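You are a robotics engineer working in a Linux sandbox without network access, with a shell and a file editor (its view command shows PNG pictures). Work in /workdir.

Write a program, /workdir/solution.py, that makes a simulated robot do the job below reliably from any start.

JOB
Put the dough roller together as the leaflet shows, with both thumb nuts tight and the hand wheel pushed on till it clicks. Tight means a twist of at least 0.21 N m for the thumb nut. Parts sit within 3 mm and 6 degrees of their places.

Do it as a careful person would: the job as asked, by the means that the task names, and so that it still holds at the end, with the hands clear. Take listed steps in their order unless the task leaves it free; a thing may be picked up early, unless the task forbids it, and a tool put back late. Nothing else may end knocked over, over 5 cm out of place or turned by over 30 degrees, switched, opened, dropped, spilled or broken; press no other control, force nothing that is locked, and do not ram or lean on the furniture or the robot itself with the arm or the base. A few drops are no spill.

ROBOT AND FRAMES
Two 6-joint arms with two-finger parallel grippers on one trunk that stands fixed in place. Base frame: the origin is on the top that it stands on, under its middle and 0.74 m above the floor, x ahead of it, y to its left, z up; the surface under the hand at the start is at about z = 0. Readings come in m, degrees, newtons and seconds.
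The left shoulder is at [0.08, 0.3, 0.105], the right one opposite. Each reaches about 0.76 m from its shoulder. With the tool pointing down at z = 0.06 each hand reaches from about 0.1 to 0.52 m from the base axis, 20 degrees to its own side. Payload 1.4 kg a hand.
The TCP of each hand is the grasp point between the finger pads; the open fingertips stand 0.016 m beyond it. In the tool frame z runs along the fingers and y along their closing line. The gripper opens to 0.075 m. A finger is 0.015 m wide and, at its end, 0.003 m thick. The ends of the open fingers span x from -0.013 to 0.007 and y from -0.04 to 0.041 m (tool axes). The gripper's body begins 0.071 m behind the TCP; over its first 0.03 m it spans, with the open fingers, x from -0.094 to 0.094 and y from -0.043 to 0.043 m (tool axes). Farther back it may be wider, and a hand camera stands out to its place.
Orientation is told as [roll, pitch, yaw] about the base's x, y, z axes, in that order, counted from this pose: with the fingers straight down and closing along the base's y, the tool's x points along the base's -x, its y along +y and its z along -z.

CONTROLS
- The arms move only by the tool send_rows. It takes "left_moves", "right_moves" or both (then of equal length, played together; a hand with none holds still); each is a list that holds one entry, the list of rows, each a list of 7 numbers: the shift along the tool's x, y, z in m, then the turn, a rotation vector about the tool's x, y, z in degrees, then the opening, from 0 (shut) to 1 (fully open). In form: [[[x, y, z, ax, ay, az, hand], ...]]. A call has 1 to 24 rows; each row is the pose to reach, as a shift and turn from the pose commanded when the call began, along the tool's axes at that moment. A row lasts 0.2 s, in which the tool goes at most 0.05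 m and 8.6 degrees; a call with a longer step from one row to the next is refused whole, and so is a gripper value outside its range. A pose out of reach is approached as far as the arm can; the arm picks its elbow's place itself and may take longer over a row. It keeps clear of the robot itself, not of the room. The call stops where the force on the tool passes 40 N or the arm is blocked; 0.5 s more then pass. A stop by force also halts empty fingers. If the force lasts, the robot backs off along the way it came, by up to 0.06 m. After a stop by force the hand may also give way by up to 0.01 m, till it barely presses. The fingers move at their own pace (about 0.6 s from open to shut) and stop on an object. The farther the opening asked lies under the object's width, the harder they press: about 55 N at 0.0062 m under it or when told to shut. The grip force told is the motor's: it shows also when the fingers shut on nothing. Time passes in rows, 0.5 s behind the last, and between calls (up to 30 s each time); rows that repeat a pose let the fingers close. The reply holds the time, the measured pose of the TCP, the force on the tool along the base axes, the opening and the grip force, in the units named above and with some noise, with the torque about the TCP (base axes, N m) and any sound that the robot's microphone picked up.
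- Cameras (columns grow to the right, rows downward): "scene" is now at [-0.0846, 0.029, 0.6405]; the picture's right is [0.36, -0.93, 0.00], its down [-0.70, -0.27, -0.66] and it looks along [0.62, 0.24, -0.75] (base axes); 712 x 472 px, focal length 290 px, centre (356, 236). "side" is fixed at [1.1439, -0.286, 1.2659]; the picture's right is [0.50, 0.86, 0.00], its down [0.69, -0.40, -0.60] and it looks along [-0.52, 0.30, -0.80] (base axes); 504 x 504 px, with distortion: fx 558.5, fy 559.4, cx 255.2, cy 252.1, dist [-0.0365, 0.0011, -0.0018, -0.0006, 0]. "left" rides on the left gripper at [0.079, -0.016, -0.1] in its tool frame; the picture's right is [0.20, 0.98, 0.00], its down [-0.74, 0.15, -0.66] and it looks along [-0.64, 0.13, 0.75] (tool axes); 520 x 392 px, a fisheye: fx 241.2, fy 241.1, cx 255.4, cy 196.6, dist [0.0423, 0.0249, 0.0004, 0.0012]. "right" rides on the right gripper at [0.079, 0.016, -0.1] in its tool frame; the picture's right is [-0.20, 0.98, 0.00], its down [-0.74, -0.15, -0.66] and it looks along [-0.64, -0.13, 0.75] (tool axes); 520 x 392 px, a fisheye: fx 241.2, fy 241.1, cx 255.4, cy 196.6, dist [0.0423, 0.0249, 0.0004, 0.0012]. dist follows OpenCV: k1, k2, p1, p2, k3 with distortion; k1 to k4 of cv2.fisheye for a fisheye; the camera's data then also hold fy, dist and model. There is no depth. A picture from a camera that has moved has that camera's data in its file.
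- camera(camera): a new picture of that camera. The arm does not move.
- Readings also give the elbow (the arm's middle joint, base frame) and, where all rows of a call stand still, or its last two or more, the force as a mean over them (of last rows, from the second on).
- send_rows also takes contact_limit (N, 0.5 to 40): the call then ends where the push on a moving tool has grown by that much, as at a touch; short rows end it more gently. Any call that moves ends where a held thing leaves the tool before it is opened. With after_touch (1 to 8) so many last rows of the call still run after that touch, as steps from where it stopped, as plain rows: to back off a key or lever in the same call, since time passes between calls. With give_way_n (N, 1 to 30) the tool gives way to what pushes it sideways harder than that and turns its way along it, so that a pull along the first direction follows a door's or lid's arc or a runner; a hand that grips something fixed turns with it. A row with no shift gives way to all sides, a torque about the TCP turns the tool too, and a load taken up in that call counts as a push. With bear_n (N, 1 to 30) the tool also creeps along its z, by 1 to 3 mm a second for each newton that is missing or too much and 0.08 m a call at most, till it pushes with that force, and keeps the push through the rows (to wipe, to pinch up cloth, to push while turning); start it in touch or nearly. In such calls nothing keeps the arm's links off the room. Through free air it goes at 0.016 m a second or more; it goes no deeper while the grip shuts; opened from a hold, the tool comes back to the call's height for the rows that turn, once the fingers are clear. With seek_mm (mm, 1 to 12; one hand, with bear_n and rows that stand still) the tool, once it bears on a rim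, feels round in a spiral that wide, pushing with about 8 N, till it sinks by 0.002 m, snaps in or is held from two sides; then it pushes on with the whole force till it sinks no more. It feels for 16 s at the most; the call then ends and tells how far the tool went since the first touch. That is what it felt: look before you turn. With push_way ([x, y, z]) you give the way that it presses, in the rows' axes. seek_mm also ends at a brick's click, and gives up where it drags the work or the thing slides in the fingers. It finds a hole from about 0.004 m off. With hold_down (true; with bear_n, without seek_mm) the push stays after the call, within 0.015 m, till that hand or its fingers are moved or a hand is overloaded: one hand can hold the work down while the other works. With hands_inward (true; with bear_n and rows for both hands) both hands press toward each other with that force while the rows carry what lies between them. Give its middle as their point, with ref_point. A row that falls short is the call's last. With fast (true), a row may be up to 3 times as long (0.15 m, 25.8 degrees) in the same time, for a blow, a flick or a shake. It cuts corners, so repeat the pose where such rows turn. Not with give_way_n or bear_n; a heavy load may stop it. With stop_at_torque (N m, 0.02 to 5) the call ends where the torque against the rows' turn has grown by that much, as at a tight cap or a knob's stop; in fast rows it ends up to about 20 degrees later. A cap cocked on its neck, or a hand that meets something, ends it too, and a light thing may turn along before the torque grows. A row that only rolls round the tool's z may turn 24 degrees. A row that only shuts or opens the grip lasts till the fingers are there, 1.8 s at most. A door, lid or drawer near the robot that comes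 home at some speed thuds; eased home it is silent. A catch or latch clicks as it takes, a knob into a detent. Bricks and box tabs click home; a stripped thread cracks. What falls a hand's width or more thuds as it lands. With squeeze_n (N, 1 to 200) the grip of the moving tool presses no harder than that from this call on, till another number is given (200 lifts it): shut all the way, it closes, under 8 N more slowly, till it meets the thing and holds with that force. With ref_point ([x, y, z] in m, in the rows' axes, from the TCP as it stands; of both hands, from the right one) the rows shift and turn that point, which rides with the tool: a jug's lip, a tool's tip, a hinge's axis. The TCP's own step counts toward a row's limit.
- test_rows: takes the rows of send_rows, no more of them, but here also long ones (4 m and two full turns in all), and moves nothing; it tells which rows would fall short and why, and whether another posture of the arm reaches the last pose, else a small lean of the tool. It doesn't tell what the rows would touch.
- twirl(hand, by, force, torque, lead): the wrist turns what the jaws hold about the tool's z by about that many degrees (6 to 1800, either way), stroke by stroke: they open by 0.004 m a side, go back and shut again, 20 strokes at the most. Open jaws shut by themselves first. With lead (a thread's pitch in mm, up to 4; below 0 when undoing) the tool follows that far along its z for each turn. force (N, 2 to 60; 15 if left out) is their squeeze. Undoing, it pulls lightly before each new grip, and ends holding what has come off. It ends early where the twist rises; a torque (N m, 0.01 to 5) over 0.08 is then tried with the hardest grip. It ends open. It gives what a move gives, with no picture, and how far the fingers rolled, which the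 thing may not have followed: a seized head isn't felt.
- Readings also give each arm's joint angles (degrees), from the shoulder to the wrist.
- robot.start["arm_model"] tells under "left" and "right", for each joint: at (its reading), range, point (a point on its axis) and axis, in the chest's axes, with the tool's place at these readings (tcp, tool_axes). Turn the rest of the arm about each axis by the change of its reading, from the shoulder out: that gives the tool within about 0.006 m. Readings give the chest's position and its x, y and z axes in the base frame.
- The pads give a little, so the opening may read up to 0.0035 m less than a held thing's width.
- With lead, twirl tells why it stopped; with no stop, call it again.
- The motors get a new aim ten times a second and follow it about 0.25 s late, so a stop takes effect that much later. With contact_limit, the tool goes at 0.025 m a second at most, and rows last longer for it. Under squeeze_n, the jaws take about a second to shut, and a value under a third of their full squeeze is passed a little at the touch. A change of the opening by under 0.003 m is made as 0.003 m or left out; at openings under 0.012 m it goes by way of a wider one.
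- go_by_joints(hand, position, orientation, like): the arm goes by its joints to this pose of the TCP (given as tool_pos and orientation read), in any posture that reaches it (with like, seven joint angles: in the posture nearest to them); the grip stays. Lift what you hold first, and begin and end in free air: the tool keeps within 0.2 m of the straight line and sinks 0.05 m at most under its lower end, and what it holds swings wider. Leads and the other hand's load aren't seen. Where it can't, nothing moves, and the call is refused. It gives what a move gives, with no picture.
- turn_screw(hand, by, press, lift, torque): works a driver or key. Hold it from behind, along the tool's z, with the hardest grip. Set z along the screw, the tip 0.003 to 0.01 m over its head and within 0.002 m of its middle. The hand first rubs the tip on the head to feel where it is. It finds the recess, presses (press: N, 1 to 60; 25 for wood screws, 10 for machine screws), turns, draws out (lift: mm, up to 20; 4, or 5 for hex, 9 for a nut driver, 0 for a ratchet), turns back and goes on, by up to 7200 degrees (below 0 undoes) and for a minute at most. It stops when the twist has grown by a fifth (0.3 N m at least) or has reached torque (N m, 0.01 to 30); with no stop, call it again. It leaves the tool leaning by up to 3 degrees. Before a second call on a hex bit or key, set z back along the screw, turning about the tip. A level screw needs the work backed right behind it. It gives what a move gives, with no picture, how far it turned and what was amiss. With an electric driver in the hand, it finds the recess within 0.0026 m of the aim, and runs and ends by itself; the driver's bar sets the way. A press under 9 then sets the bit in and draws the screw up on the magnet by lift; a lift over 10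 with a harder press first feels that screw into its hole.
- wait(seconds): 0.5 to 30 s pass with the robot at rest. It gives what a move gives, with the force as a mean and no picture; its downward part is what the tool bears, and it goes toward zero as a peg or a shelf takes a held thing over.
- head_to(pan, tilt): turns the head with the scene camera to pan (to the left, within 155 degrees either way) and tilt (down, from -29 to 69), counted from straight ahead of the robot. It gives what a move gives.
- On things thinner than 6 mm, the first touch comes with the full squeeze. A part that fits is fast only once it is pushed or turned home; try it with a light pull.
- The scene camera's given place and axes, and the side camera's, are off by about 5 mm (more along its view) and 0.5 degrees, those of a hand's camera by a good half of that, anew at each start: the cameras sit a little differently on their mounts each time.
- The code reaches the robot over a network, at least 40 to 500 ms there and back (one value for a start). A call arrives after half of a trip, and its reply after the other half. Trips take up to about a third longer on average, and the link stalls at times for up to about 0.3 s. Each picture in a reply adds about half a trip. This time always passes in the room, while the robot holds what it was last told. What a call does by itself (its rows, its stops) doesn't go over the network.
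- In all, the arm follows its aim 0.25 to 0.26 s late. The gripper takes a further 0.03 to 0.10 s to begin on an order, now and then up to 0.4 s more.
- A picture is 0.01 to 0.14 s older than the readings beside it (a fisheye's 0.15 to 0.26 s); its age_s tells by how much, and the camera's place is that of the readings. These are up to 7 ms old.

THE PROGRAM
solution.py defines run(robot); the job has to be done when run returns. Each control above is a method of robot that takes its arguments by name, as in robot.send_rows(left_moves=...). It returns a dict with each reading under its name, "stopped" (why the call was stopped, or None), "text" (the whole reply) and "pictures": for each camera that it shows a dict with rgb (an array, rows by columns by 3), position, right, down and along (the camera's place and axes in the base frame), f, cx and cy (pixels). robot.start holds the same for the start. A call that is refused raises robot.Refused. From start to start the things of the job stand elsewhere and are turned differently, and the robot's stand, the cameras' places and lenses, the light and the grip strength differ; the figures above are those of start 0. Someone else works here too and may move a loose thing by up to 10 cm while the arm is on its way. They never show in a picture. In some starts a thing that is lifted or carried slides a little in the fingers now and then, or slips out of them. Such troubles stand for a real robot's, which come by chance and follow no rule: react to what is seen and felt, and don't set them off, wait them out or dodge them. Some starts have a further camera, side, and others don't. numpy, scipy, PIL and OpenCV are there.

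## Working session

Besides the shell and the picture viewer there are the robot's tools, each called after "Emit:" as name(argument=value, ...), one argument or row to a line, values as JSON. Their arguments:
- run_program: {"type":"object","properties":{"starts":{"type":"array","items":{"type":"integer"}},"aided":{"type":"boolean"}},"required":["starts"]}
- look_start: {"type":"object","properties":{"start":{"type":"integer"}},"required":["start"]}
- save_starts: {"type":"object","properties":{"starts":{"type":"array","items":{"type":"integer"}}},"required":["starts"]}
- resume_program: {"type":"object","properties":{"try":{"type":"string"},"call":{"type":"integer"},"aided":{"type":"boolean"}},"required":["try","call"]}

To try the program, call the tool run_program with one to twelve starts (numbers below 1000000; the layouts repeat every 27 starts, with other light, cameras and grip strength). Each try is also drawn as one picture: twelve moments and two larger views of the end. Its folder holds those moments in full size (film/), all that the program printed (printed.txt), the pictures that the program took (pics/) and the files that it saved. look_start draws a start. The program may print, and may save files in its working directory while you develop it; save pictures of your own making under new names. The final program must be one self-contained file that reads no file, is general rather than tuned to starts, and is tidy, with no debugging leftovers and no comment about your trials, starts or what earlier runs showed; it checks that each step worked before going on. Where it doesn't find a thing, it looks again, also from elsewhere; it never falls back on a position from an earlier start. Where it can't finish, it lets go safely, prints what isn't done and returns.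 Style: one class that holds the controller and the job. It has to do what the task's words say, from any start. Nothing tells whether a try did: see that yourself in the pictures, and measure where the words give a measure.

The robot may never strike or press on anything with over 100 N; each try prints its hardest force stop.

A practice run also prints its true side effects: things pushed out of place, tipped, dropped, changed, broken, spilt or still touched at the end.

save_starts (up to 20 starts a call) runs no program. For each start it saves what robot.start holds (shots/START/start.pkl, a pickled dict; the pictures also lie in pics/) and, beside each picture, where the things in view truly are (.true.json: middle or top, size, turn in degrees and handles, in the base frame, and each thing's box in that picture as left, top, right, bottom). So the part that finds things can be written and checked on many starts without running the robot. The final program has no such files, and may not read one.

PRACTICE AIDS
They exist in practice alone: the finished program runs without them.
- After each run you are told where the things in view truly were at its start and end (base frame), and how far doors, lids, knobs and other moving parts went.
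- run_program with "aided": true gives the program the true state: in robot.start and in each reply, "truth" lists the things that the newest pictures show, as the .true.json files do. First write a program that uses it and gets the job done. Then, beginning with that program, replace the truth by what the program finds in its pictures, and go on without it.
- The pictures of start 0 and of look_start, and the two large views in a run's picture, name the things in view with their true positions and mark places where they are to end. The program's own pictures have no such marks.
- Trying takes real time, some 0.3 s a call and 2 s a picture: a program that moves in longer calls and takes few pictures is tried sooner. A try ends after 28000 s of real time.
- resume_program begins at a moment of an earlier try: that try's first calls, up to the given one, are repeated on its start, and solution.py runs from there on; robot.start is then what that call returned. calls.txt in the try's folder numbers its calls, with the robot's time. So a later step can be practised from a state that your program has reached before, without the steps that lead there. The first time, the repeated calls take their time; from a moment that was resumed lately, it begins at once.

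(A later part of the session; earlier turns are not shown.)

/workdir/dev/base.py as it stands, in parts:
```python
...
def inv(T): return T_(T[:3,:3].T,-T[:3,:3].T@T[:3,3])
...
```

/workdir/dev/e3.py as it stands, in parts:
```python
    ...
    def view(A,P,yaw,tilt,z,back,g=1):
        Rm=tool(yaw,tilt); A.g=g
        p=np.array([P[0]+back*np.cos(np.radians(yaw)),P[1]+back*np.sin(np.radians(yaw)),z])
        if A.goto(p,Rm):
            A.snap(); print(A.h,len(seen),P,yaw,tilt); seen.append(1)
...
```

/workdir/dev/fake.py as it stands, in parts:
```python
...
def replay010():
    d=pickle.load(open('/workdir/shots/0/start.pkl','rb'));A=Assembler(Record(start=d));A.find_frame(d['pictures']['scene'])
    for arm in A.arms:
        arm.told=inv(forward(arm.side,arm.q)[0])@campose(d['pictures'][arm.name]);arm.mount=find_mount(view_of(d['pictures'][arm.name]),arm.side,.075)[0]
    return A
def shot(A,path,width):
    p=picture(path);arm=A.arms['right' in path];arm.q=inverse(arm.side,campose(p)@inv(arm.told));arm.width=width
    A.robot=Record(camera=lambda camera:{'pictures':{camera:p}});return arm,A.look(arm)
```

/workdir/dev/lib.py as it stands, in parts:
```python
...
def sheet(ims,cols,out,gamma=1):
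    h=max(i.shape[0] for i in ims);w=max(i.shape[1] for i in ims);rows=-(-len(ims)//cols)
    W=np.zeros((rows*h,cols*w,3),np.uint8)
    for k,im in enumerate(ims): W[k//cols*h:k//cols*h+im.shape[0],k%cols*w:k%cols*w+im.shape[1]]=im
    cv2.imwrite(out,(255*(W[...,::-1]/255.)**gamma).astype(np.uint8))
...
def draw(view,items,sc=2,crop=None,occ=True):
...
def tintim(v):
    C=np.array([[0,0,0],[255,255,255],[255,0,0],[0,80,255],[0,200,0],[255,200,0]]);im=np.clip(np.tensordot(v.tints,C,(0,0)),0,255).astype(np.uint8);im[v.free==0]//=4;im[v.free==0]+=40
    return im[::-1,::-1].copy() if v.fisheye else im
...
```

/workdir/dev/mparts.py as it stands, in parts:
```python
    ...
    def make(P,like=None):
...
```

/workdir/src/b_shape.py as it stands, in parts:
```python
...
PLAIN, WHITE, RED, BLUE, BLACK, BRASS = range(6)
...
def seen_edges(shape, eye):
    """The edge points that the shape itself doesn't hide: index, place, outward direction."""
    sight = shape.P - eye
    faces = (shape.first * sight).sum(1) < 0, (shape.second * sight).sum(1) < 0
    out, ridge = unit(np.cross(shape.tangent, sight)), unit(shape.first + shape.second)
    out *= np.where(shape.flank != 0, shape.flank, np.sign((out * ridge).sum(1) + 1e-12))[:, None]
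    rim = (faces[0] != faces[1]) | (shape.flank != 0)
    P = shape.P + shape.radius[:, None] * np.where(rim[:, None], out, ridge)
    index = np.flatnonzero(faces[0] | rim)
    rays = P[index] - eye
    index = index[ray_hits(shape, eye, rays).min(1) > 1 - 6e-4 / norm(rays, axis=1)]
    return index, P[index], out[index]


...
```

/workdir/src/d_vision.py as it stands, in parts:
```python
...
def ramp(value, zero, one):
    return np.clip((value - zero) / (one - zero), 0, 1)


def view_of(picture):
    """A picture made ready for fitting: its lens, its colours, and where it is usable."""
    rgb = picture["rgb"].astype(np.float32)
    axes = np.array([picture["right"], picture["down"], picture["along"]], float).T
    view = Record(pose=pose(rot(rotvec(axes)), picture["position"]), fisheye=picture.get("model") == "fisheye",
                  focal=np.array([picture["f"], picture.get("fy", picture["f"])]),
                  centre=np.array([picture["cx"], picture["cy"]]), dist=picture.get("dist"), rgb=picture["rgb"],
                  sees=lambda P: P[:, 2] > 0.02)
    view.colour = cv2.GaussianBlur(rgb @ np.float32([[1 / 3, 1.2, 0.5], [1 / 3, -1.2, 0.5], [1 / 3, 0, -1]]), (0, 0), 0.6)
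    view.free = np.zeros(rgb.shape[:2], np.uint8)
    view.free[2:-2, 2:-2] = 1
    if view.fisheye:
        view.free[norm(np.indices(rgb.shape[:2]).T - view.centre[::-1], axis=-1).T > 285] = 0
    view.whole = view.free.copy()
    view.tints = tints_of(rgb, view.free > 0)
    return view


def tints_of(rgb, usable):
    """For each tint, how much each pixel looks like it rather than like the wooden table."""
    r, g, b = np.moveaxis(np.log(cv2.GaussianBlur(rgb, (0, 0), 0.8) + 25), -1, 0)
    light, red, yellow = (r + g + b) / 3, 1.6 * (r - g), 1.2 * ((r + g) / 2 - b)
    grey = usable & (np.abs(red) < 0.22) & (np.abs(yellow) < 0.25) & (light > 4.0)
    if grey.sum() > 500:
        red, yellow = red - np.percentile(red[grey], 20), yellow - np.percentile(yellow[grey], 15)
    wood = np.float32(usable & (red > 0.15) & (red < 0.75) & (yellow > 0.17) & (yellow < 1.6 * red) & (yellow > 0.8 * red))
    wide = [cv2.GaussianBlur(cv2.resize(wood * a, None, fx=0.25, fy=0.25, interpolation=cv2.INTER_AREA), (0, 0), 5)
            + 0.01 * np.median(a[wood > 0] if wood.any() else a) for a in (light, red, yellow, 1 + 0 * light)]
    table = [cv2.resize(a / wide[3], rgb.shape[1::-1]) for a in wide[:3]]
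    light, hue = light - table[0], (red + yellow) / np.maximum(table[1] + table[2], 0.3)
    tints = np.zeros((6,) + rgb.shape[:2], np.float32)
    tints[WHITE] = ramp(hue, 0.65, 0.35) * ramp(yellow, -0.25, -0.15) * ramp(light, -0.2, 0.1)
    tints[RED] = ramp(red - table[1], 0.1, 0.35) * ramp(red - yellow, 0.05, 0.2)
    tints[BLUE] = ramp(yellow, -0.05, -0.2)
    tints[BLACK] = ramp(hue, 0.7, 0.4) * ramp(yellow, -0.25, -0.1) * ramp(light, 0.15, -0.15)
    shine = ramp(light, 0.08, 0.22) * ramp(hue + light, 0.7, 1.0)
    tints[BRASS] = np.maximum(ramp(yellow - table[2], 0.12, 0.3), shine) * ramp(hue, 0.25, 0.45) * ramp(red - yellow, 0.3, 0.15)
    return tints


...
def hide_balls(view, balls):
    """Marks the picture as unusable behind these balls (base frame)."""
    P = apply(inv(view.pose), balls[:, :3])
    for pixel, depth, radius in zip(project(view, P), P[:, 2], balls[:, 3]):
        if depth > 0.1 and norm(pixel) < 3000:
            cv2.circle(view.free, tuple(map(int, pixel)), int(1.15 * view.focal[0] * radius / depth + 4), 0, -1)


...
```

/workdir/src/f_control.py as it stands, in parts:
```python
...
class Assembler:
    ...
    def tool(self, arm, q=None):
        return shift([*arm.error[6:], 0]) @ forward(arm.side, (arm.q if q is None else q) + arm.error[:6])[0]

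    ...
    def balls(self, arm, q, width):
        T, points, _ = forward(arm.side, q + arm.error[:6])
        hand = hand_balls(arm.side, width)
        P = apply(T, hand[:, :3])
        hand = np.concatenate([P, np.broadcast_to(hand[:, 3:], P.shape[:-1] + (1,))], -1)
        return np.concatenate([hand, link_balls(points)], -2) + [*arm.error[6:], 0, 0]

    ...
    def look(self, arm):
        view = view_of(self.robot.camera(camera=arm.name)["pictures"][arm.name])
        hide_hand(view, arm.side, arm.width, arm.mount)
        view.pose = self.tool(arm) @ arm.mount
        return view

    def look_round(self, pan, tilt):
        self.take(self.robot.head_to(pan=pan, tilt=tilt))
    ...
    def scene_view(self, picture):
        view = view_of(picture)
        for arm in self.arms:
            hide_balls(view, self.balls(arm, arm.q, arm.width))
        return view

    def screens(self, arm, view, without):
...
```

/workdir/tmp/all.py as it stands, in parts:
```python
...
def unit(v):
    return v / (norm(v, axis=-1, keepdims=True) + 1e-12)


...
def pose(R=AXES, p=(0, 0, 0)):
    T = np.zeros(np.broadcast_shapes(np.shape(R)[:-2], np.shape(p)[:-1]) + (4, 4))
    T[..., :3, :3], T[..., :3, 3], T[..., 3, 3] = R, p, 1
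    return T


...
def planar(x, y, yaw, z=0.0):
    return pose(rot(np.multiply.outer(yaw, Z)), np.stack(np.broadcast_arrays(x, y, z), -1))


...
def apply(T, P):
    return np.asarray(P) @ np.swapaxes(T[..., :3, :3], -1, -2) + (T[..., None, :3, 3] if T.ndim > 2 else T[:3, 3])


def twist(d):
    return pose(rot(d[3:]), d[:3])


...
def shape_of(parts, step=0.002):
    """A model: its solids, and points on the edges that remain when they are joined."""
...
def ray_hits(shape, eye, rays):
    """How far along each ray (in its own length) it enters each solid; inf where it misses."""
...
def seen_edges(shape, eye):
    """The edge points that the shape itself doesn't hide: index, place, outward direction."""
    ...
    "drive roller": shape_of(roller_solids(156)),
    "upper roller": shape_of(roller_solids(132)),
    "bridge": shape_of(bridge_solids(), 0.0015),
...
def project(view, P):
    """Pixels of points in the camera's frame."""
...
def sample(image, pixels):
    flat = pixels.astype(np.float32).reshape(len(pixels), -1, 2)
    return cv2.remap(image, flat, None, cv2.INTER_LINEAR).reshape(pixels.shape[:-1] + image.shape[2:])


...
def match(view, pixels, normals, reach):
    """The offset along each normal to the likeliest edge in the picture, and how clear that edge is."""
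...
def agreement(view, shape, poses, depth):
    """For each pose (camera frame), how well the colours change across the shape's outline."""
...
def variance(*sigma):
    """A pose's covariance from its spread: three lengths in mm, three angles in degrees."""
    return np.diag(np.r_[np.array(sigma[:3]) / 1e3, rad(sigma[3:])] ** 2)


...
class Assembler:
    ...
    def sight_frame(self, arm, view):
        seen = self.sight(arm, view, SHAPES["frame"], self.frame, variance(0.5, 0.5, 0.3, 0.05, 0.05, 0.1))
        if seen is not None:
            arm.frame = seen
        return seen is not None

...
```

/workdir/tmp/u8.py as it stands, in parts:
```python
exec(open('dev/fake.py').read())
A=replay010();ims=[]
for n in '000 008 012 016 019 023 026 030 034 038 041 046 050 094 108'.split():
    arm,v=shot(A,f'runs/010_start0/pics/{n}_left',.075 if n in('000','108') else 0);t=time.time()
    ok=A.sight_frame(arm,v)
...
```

View /workdir/tmp/a.png

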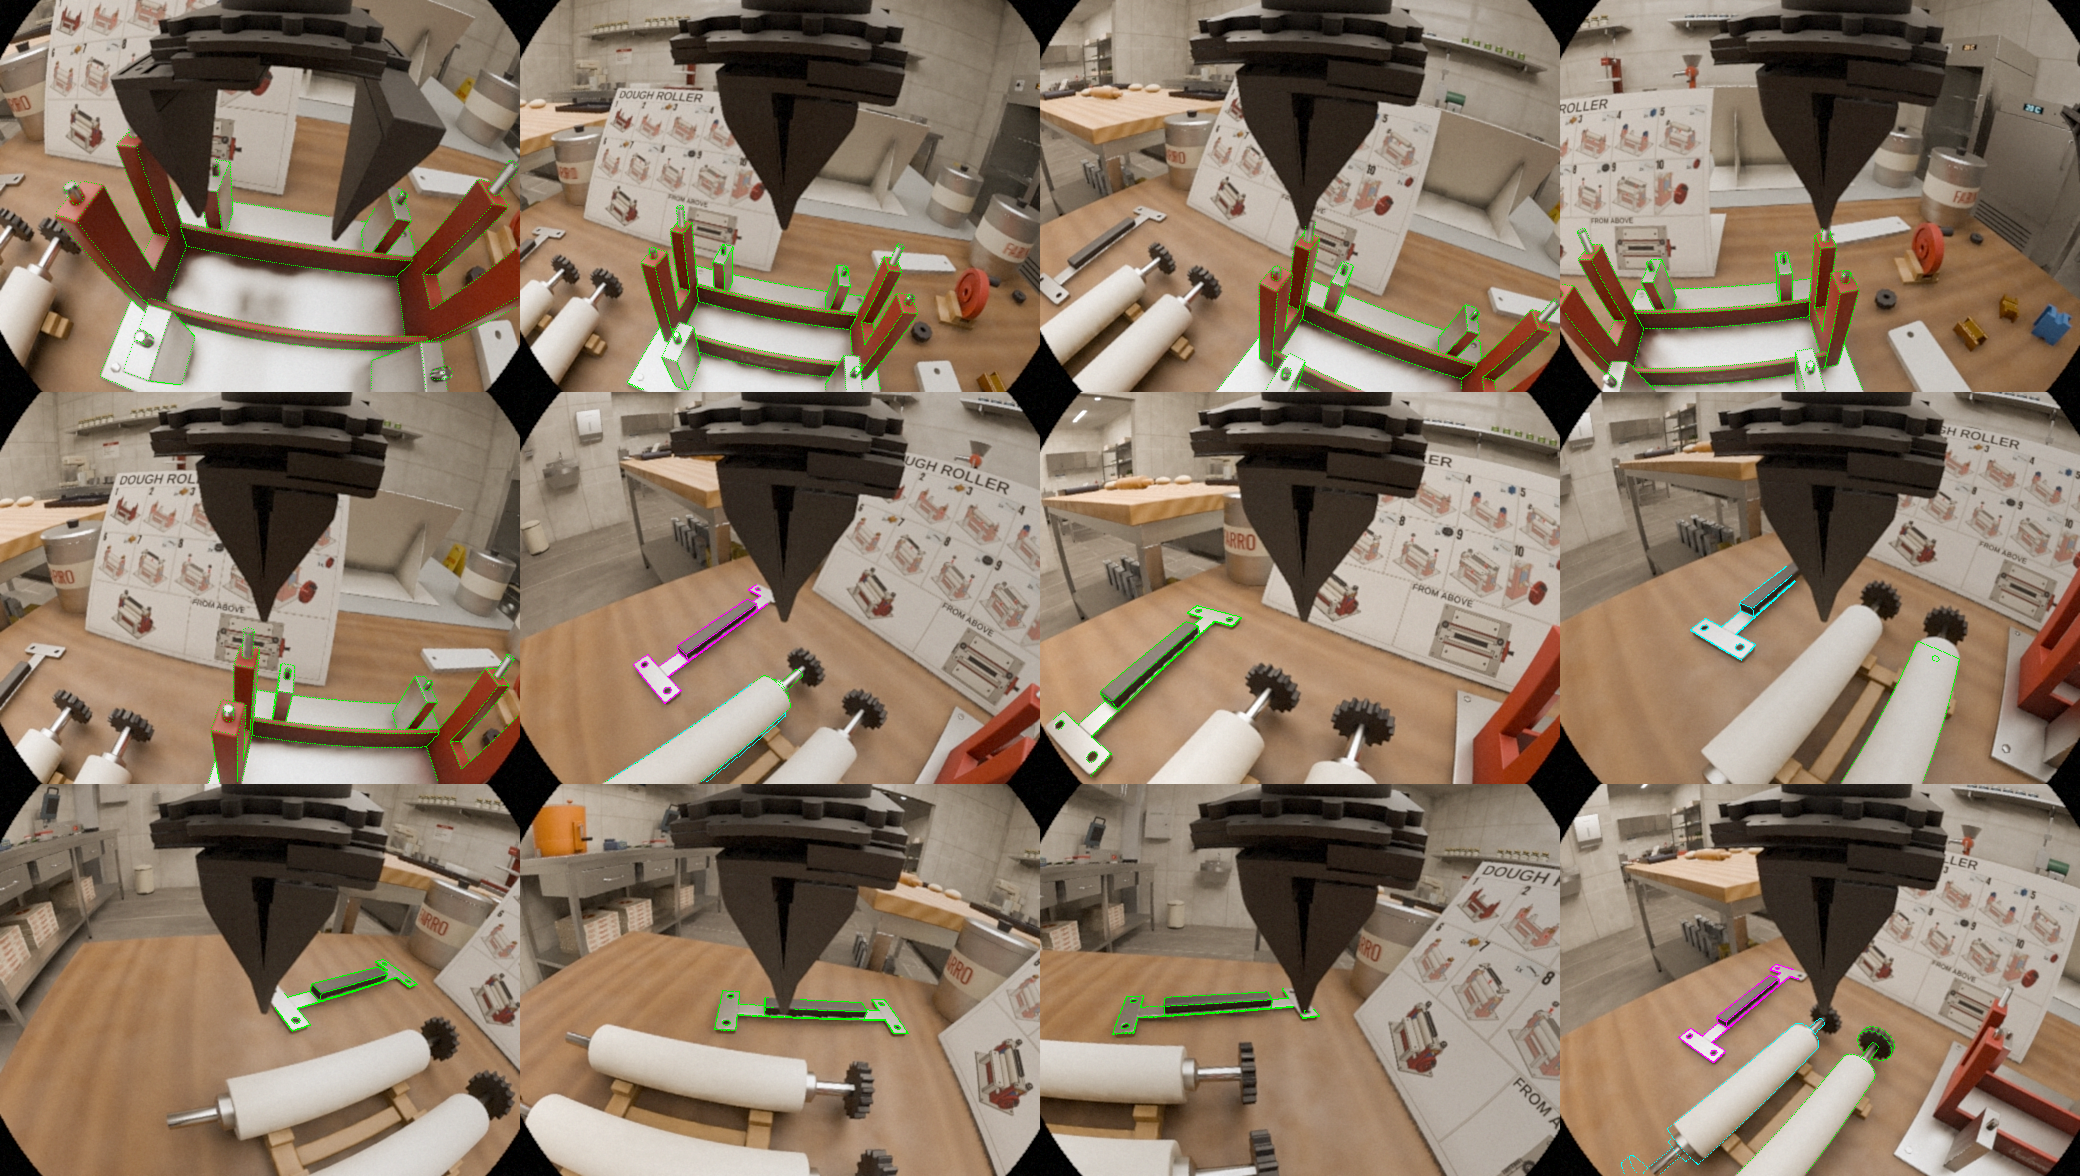

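```bash
cd /workdir; cat > dev/ba.py <<'E'
def bundle(make,par,obs,sd=1.0,fixed=(),step=.0015,reaches=(4,3,3,2,2,1.5,1.5,1.5),shared=True,verbose=True):
    """obs: Records(view,T (camera frame),spread,others,group). Poses of one group are tied through view.pose."""
    names=[k for k in par if k not in fixed];par=dict(par);p0=dict(par);m=len(names)
    for o in obs: o.prior=o.T.copy()
    for reach in reaches:
        sh=shape_of(make(Record(**par)),step);alts=[]
        for k in names:
            for e in (.01,-.01,.003):
                a=shape_of(make(Record(**{**par,k:par[k]+e})),step)
                if len(a.P)==len(sh.P): break
            else: a,e=sh,1
            alts.append((a,e))
        H=np.eye(m)/sd**2;b=np.array([p0[k]-par[k] for k in names])/sd**2;keep=[];rs=[]
        for o in obs:
            v,T=o.view,o.T;idx,P,out=seen_edges(sh,inv(T)[:3,3]);rays=apply(T,P)
            k=np.flatnonzero((sample(v.free,project(v,rays))>0)&v.sees(rays))
            for other,where in getattr(o,'others',()):
                back=inv(where);k=k[ray_hits(other,back[:3,3],rays[k]@back[:3,:3].T).min(1)>.997]
            idx,P,out=idx[k],P[k],out[k];Q=apply(T,P);px=project(v,Q)
            run=(project(v,Q+.01*sh.tangent[idx]*step@T[:3,:3].T)-px)*100;n=unit(run)[:,::-1]*[1,-1]
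            off,clear=match(v,px,n,reach);w=sh.weight[idx]*np.minimum(1,norm(run,axis=1)/2)*clear/(1+(off/max(.5,reach*.35))**2)**2*4
            sl=np.stack([((project(v,Q+1e-5*e)-px)*n).sum(1)*1e5 for e in T[:3,:3].T],1);J=np.hstack([sl,np.cross(P,sl)])
            Jp=np.stack([(((a.P-sh.P)[idx]+(a.radius-sh.radius)[idx,None]*out)*sl).sum(1)/e for a,e in alts],1) if m else np.zeros((len(P),0))
            S=np.linalg.inv(o.spread);A=(J.T*w)@J+S;B=(J.T*w)@Jp;c=J.T@(w*off)+S@gap(np.eye(4),inv(T)@o.prior)
            Ai=np.linalg.inv(A);H+=(Jp.T*w)@Jp-B.T@Ai@B;b+=Jp.T@(w*off)-B.T@Ai@c;keep.append((Ai,B,c));rs.append(np.abs(off[clear>.5]))
        x=np.linalg.solve(H,b)
        for k,d in zip(names,x): par[k]+=d
        for o,(Ai,B,c) in zip(obs,keep): o.T=o.T@twist(Ai@(c-B@x))
        for g in {getattr(o,'group',None) for o in obs}-{None}:
            G=[o for o in obs if getattr(o,'group',None)==g];W=G[0].view.pose@G[0].T
            d=np.mean([gap(W,o.view.pose@o.T) for o in G],0);W=pose(rot(d[3:])@W[:3,:3],W[:3,3]+d[:3])
            for o in G: o.prior=inv(o.view.pose)@W;o.world=W
    if verbose: print('resid',np.median(np.concatenate(rs)).round(3),' '.join('%s=%.2f(%.2f)'%(k,par[k],s) for k,s in zip(names,np.sqrt(np.diag(np.linalg.inv(H))))))
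    return par,shape_of(make(Record(**par)),step)
E
cat > tmp/u9.py <<'E'
exec(open('dev/fake.py').read());exec(open('dev/ba.py').read())
A=replay010();ims=[]
for n in '000 008 012 016 019 023 026 030 034 038 041 046 050 094 108'.split():
    arm,v=shot(A,f'runs/010_start0/pics/{n}_left',.075 if n in('000','108') else 0);A.sight_frame(arm,v)
obs=[];W=planar(.226,.551,rad(-81.5),.035)
for n in '054 061 064 068 072 090'.split():
    arm,v=shot(A,f'runs/010_start0/pics/{n}_left',0)
    S=variance(3,6,2,.5,.1,1);f=fit(v,SHAPES['upper roller'],inv(v.pose)@W,S);print(n,f.quality,agreement(v,SHAPES['upper roller'],f.pose[None],.004),gap(W,v.pose@f.pose)*1e3)
    obs.append(Record(view=v,T=f.pose,spread=variance(1,1,1,.2,.01,.2),group=0))
    if n in('064','068'): ims.append(cv2.resize(tintim(v),None,fx=2,fy=2))
mk=lambda p:[rod(1,0,0,p.R,-p.L,p.L,WHITE),rod(1,0,0,p.c,-p.cl,p.cl),rod(1,0,0,p.r,-p.stub,p.g0),rod(1,0,0,p.G,p.g0,p.g1,BLACK,.3)]
par,sh=bundle(mk,dict(R=22,L=95,c=12.6,cl=102,r=5.5,stub=132,g0=138,g1=147,G=24),obs,sd=3);print(obs[0].world)
ims+=[draw(o.view,[(sh,o.T)],2) for o in obs[2:6]]
sheet(ims,2,'tmp/a.png')
E
python3 tmp/u9.py
```

```text
054 0.8201881603998424 [0.7666] [-2.6475  0.2928  0.5859 -0.2401  1.5963  1.2341]
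061 0.5305490758073963 [0.6239] [-1.8191  2.2085 -1.4644 -0.3368  2.2567  3.14  ]
064 0.42403091977161483 [0.5337] [-1.402   1.7275 -2.2718 -0.3657  2.4608 23.7973]
068 0.6086157781603835 [0.5875] [-0.96    1.7939 -1.9093  0.4775 -3.2102 -7.4493]
072 0.5121336787801404 [0.7024] [-0.0919 -0.2394 -0.2338 -0.2131  1.4279  4.6525]
090 0.7813228679868327 [0.6087] [ 0.5151 -0.9287 -0.5864 -0.9581  6.4541  1.8181]
resid 0.294 R=22.23(0.05) L=94.84(0.21) c=12.10(0.15) cl=103.21(0.24) r=5.20(0.05) stub=130.54(0.36) g0=139.08(0.30) g1=148.30(0.33) G=23.81(0.17)
[[ 0.1538  0.9881  0.0057  0.2251]
 [-0.9881  0.1538  0.0009  0.5525]
 [-0.     -0.0057  1.      0.0329]
 [ 0.      0.      0.      1.    ]]
```

View /workdir/tmp/a.png

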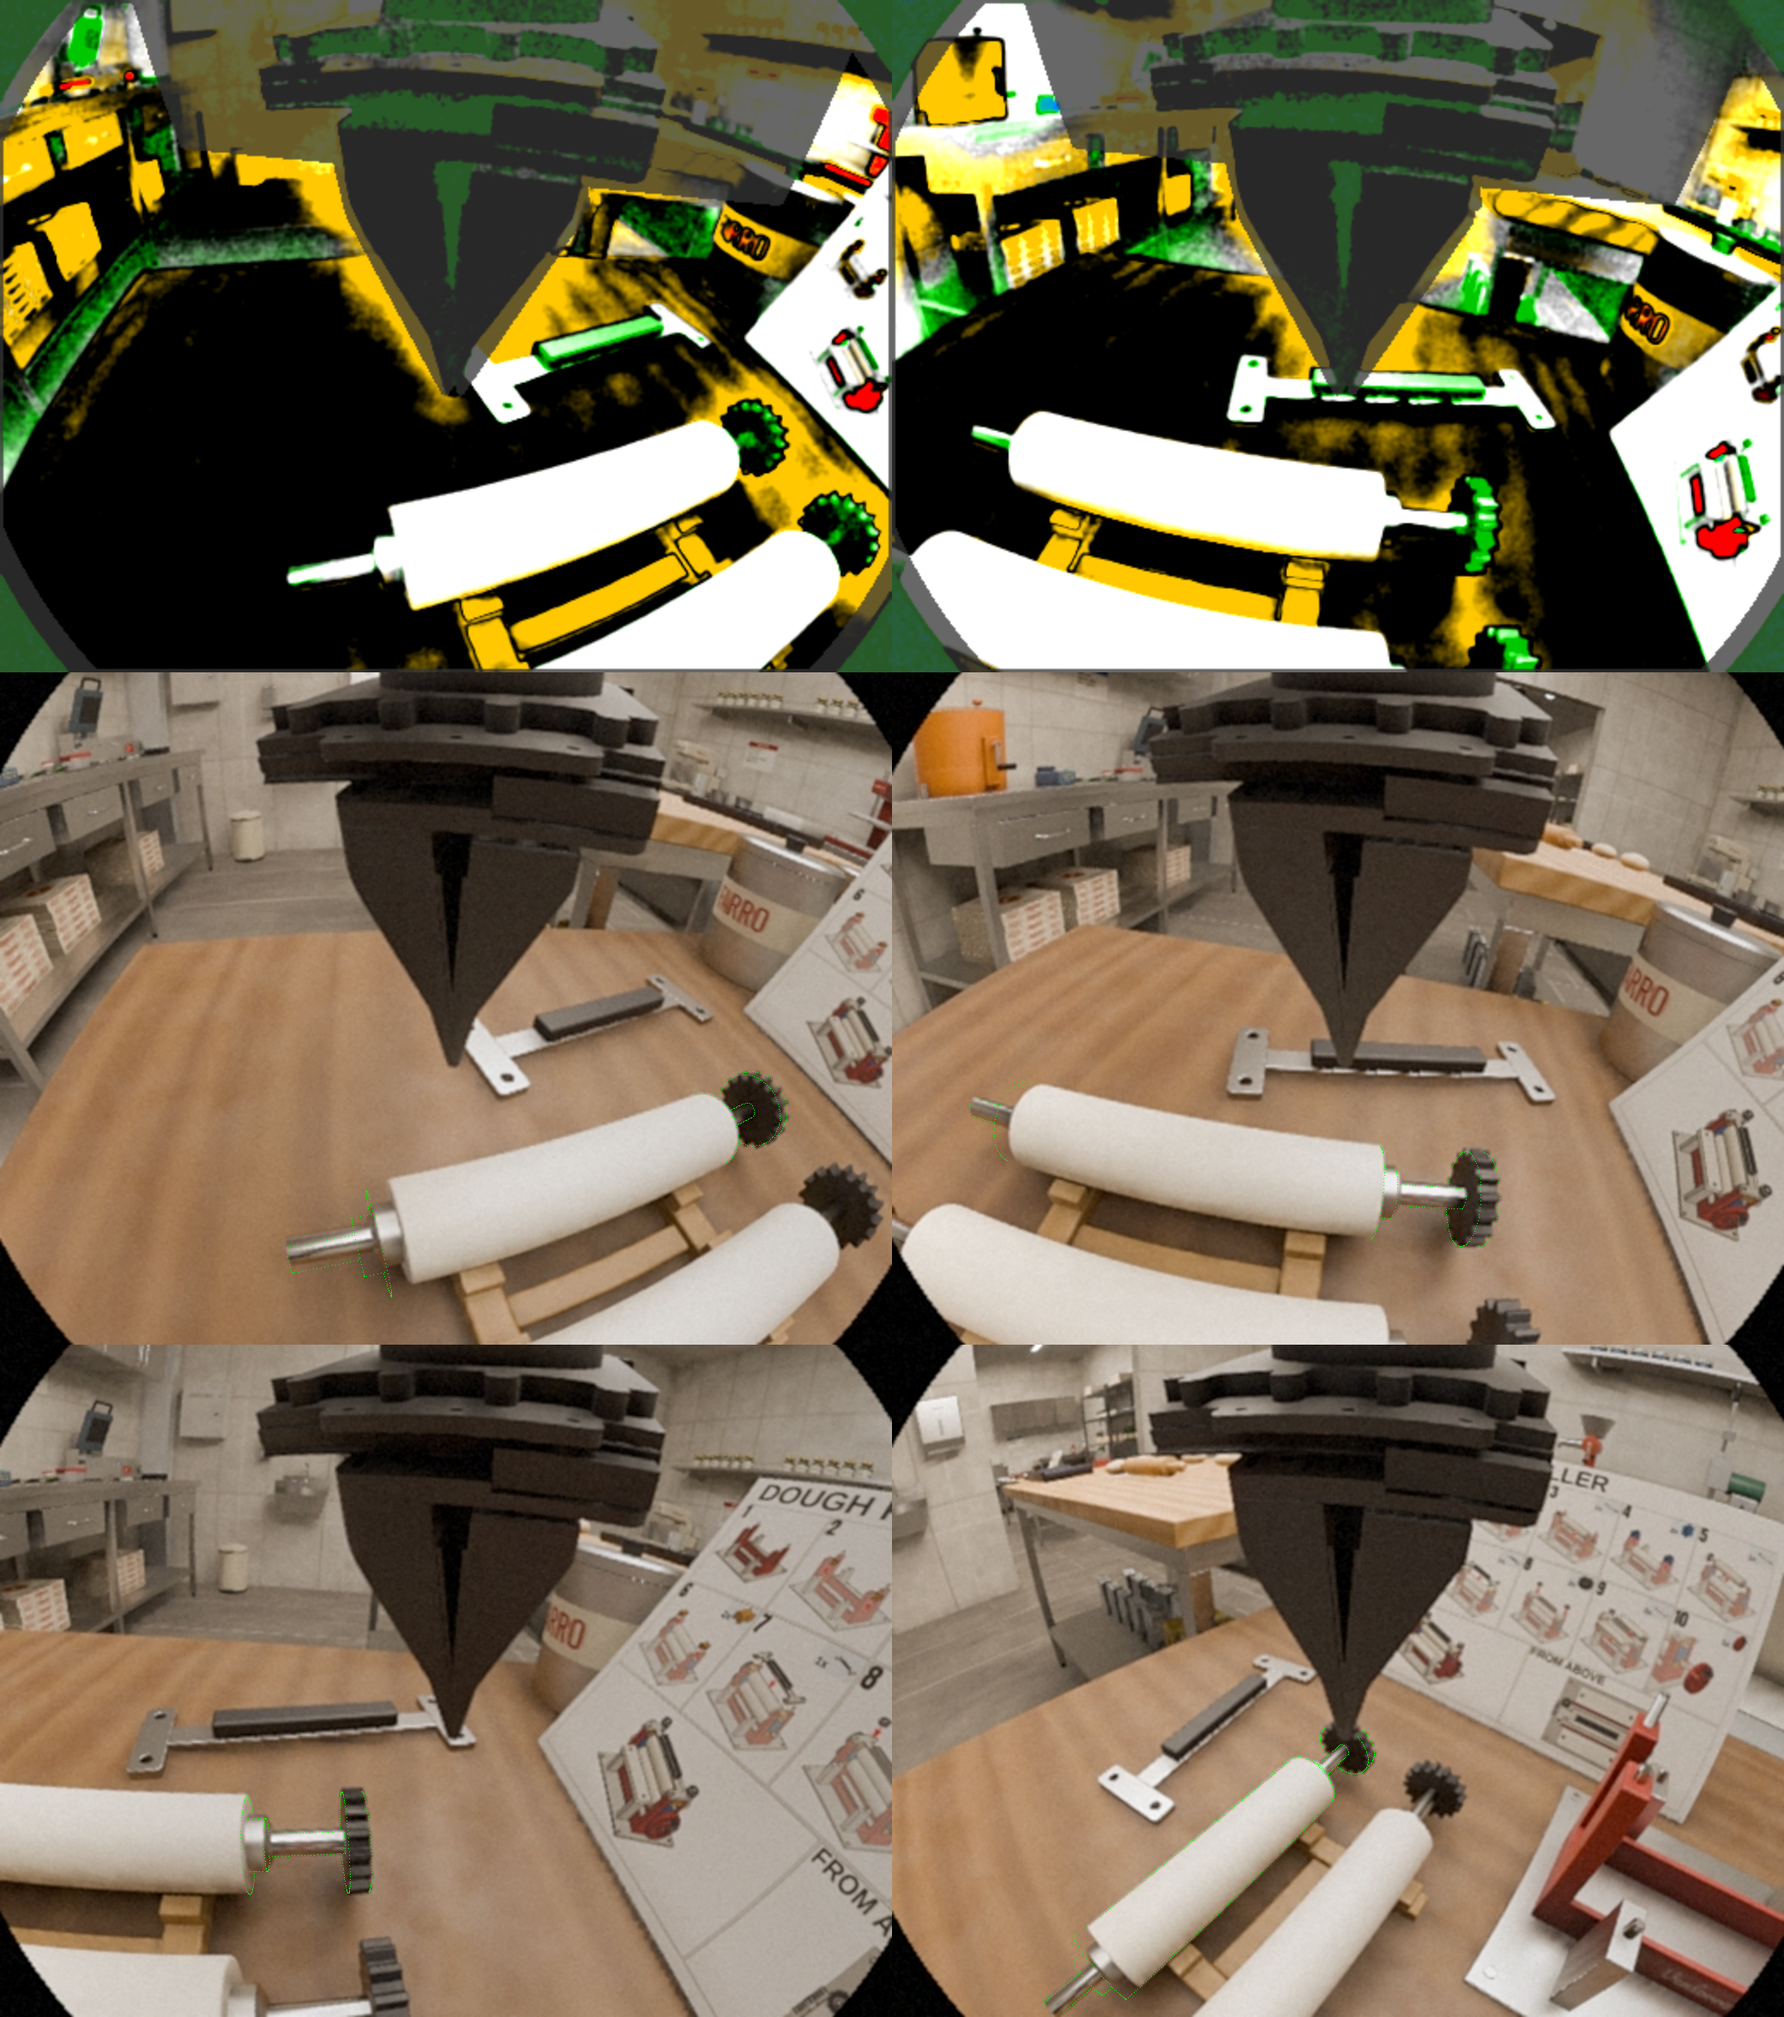

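```bash
cd /workdir; python3 - <<'E'
s=open('src/b_shape.py').read()
s=s.replace('''    P = shape.P + shape.radius[:, None] * np.where(rim[:, None], out, ridge)
''','''    square = sight - shape.tangent * (sight * shape.tangent).sum(1, keepdims=True)
    near = np.minimum(shape.radius / norm(square, axis=1), 1)[:, None]
    P = shape.P + shape.radius[:, None] * np.where(rim[:, None], np.sqrt(1 - near ** 2) * out - near * unit(square), ridge)
''')
open('src/b_shape.py','w').write(s)
s=open('src/d_vision.py').read()
s=s.replace('''    view.tints = tints_of(rgb, view.free > 0)
''','')
s=s.replace('''def tints_of(rgb, usable):
    """For each tint, how much each pixel looks like it rather than like the wooden table."""
''','''def tints_of(view):
    """For each tint, how much each pixel looks like it rather than like the wooden table."""
    rgb, usable = view.rgb.astype(np.float32), view.free > 0
''')
s=s.replace("wood = np.float32(usable & (red > 0.15)","wood = np.float32(usable & (light > 4.3) & (red > 0.15)")
s=s.replace("tints[BLACK] = ramp(hue, 0.7, 0.4) * ramp(yellow, -0.25, -0.1) * ramp(light, 0.15, -0.15)",
"tints[BLACK] = ramp(hue + 0.5 * np.minimum(light + 0.2, 0), 0.7, 0.4) * ramp(yellow, -0.25, -0.1) * ramp(light, 0.15, -0.15)")
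s=s.replace('''    shine = ramp(light, 0.08, 0.22) * ramp(hue + light, 0.7, 1.0)
    tints[BRASS] = np.maximum(ramp(yellow - table[2], 0.12, 0.3), shine) * ramp(hue, 0.25, 0.45) * ramp(red - yellow, 0.3, 0.15)
''','''    shine = ramp(light, 0.08, 0.22) * ramp(hue + light, 0.55, 0.8)
    tints[BRASS] = np.maximum(ramp(yellow - table[2], 0.12, 0.3), shine) * ramp(hue, 0.15, 0.35) * ramp(red - yellow, 0.3, 0.15)
''')
open('src/d_vision.py','w').write(s)
s=open('src/f_control.py').read()
s=s.replace('''        view.pose = self.tool(arm) @ arm.mount
        return view

''','''        view.pose, view.tints = self.tool(arm) @ arm.mount, tints_of(view)
        return view

''')
s=s.replace('''            hide_balls(view, self.balls(arm, arm.q, arm.width))
''','''            hide_balls(view, self.balls(arm, arm.q, arm.width))
        view.tints = tints_of(view)
''')
open('src/f_control.py','w').write(s)
E
sed -i 's/variance(3,6,2,.5,.1,1)/variance(3,6,2,.5,.1,1.5)/' tmp/u9.py; python3 tmp/u9.py
```

```text
054 0.810549932163871 [0.926] [-2.2742  0.6521 -0.1667 -0.26    1.7408  1.4233]
061 0.8558358087039232 [0.9241] [-3.4434  1.8402 -0.3452  0.0084 -0.0563  0.3247]
064 0.7128372300442959 [0.8799] [-1.7928  2.9582 -0.992  -1.8335 12.2685  9.4804]
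068 0.721161724696024 [0.6469] [-1.2835  1.064   0.2142  0.0417 -0.2816 -3.4004]
072 0.7286595206853441 [0.7138] [-0.1135  0.784   0.3965 -0.2029  1.3527 -4.565 ]
090 0.7800305415921153 [0.6916] [ 0.5628 -0.704  -0.9586 -0.9025  6.0385  1.3812]
resid 0.192 R=22.19(0.04) L=94.54(0.20) c=13.14(0.11) cl=102.88(0.22) r=5.70(0.05) stub=130.05(0.28) g0=138.31(0.29) g1=147.36(0.31) G=24.46(0.12)
[[ 0.1496  0.9887  0.0046  0.2253]
 [-0.9887  0.1496  0.0007  0.5529]
 [-0.     -0.0046  1.      0.0334]
 [ 0.      0.      0.      1.    ]]
```

View /workdir/tmp/a.png

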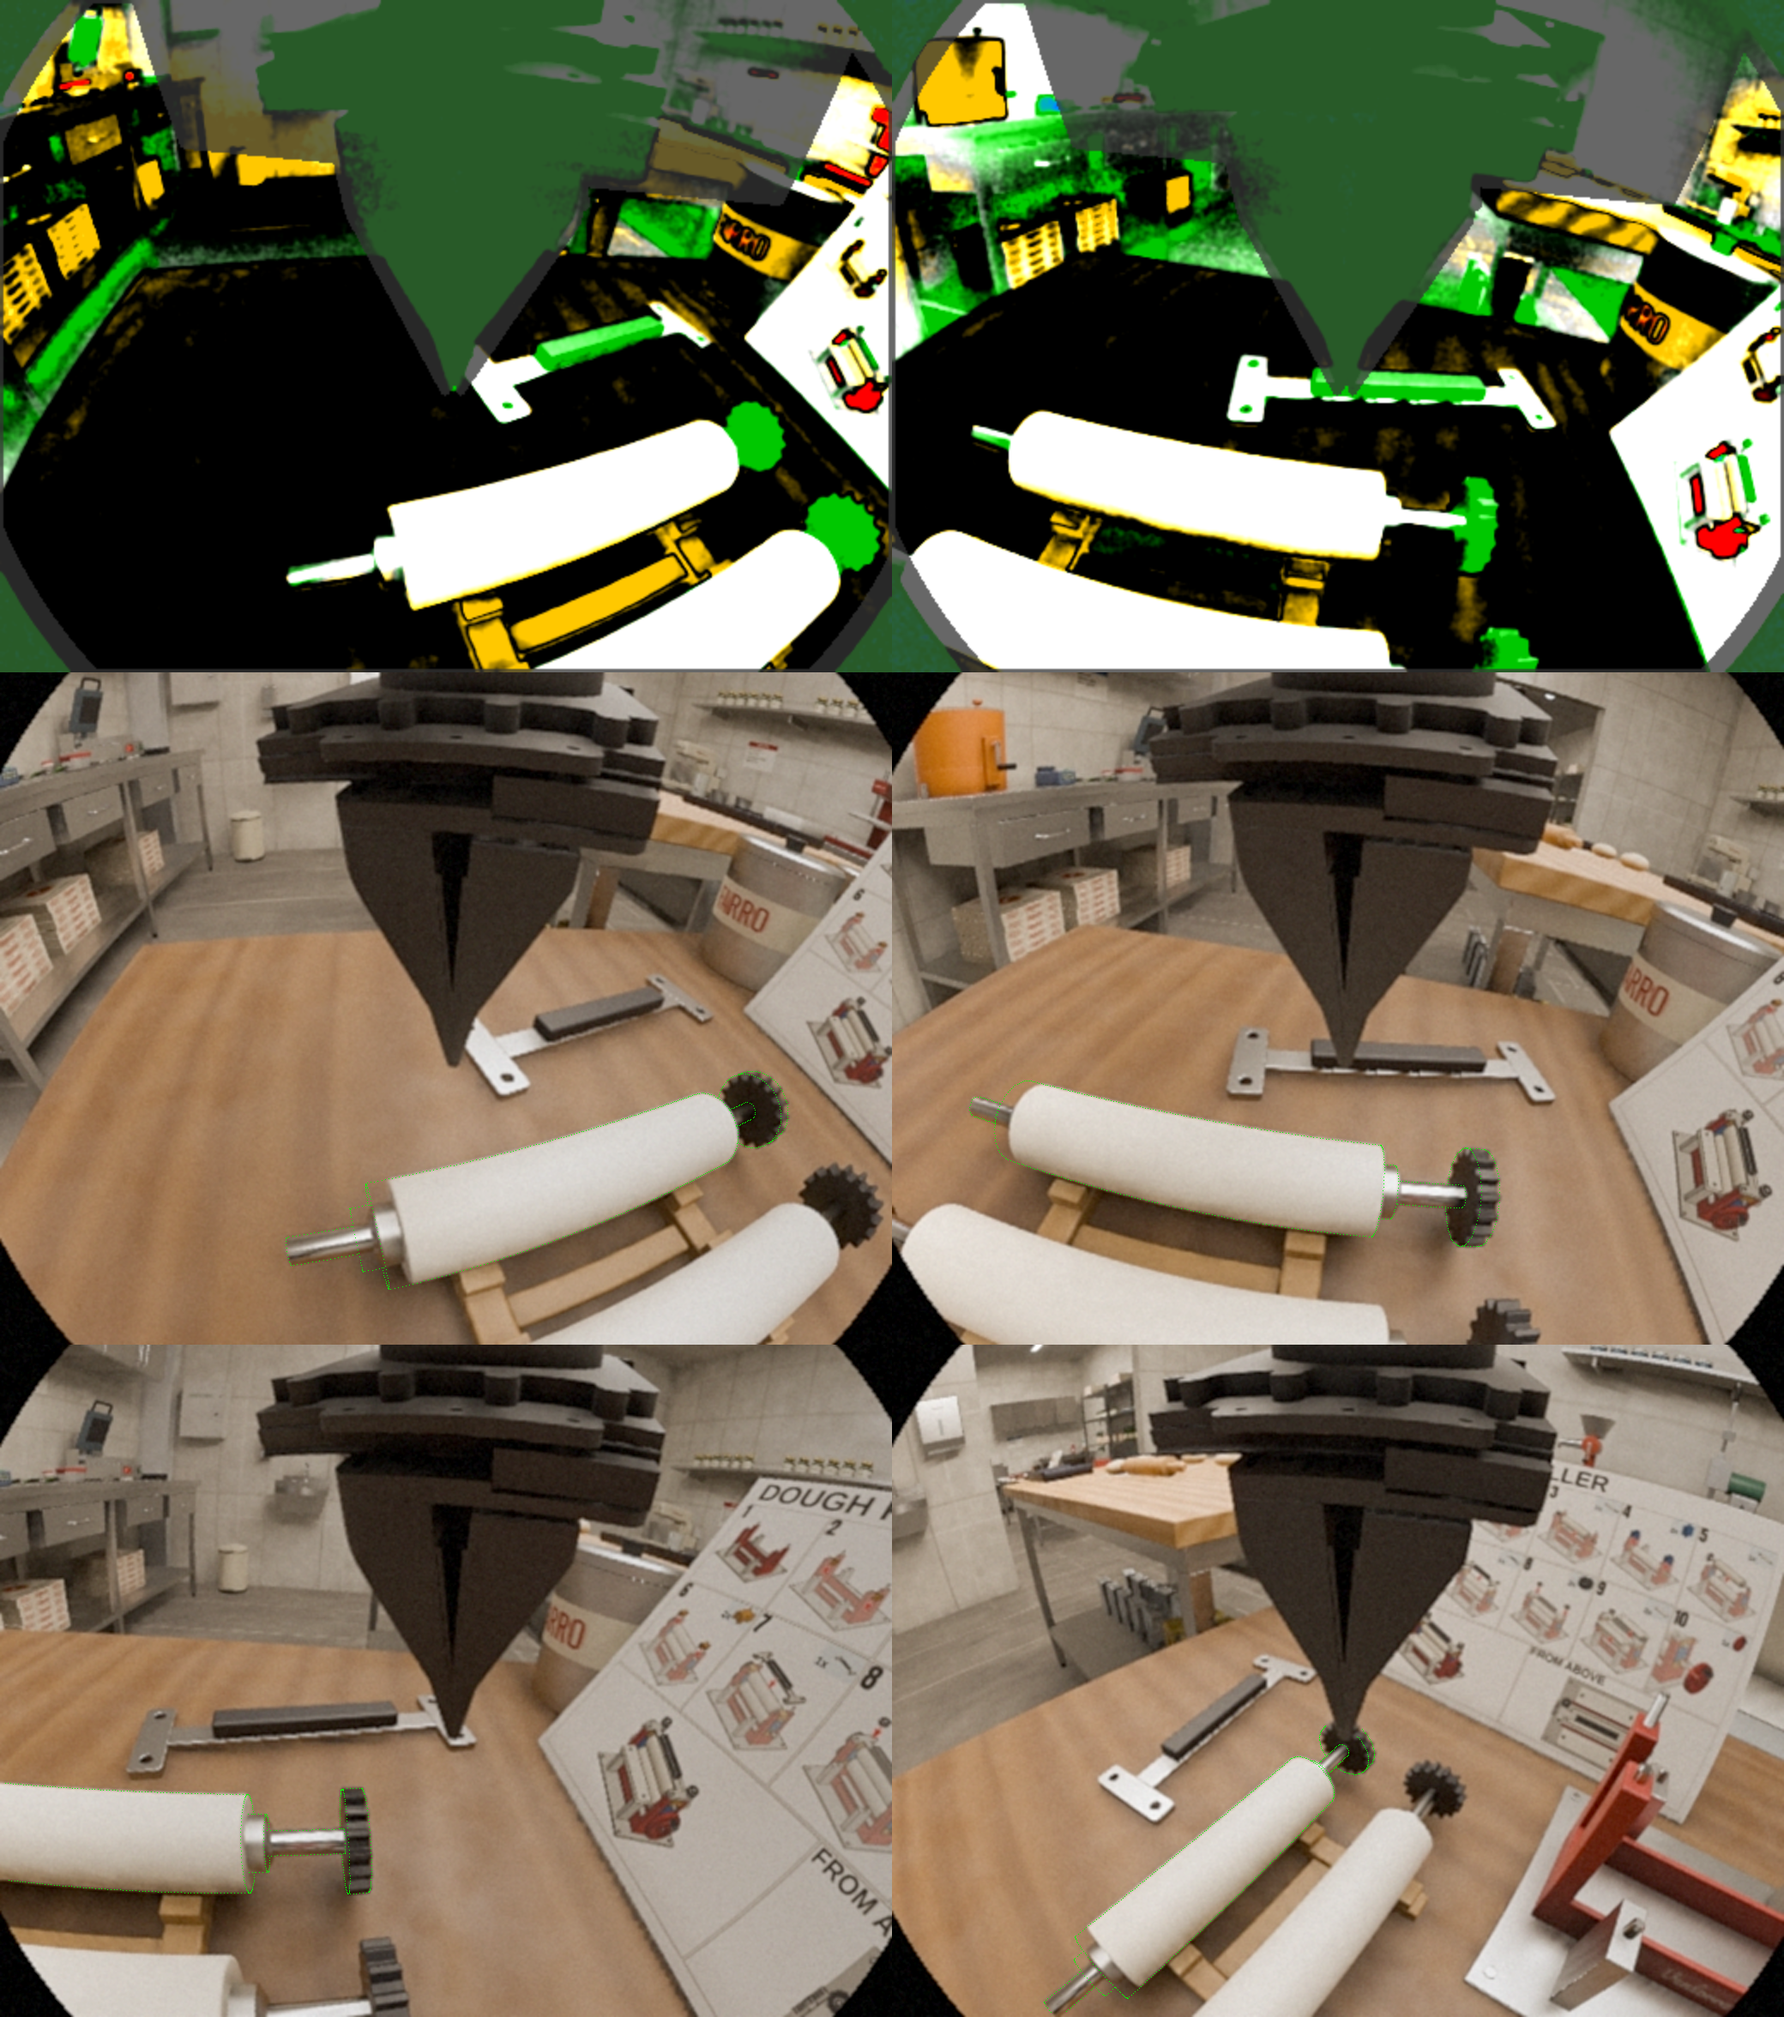

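```bash
cd /workdir; sed -i 's/dict(R=22,L=95,c=12.6,cl=102,r=5.5,stub=132,g0=138,g1=147,G=24)/dict(R=22,L=90,c=12.6,cl=98,r=5.5,stub=134.5,g0=143,g1=152,G=24)/; s/obs.append(Record(view=v,T=f.pose,/obs.append(Record(view=v,T=f.pose@shift(.0047*Y),/; s/g0=143,g1=152/g0=133.7,g1=142.7/' tmp/u9.py; sed -i "s/    if n in('064','068'): ims.*//" tmp/u9.py; python3 tmp/u9.py | tail -5
```

```text
resid 0.181 R=22.23(0.04) L=90.10(0.18) c=13.09(0.07) cl=98.40(0.19) r=5.86(0.05) stub=134.60(0.29) g0=133.81(0.27) g1=142.92(0.30) G=24.48(0.12)
[[ 0.1478  0.989   0.0013  0.2296]
 [-0.989   0.1478  0.0002  0.5538]
 [-0.     -0.0013  1.      0.0331]
 [ 0.      0.      0.      1.    ]]
```

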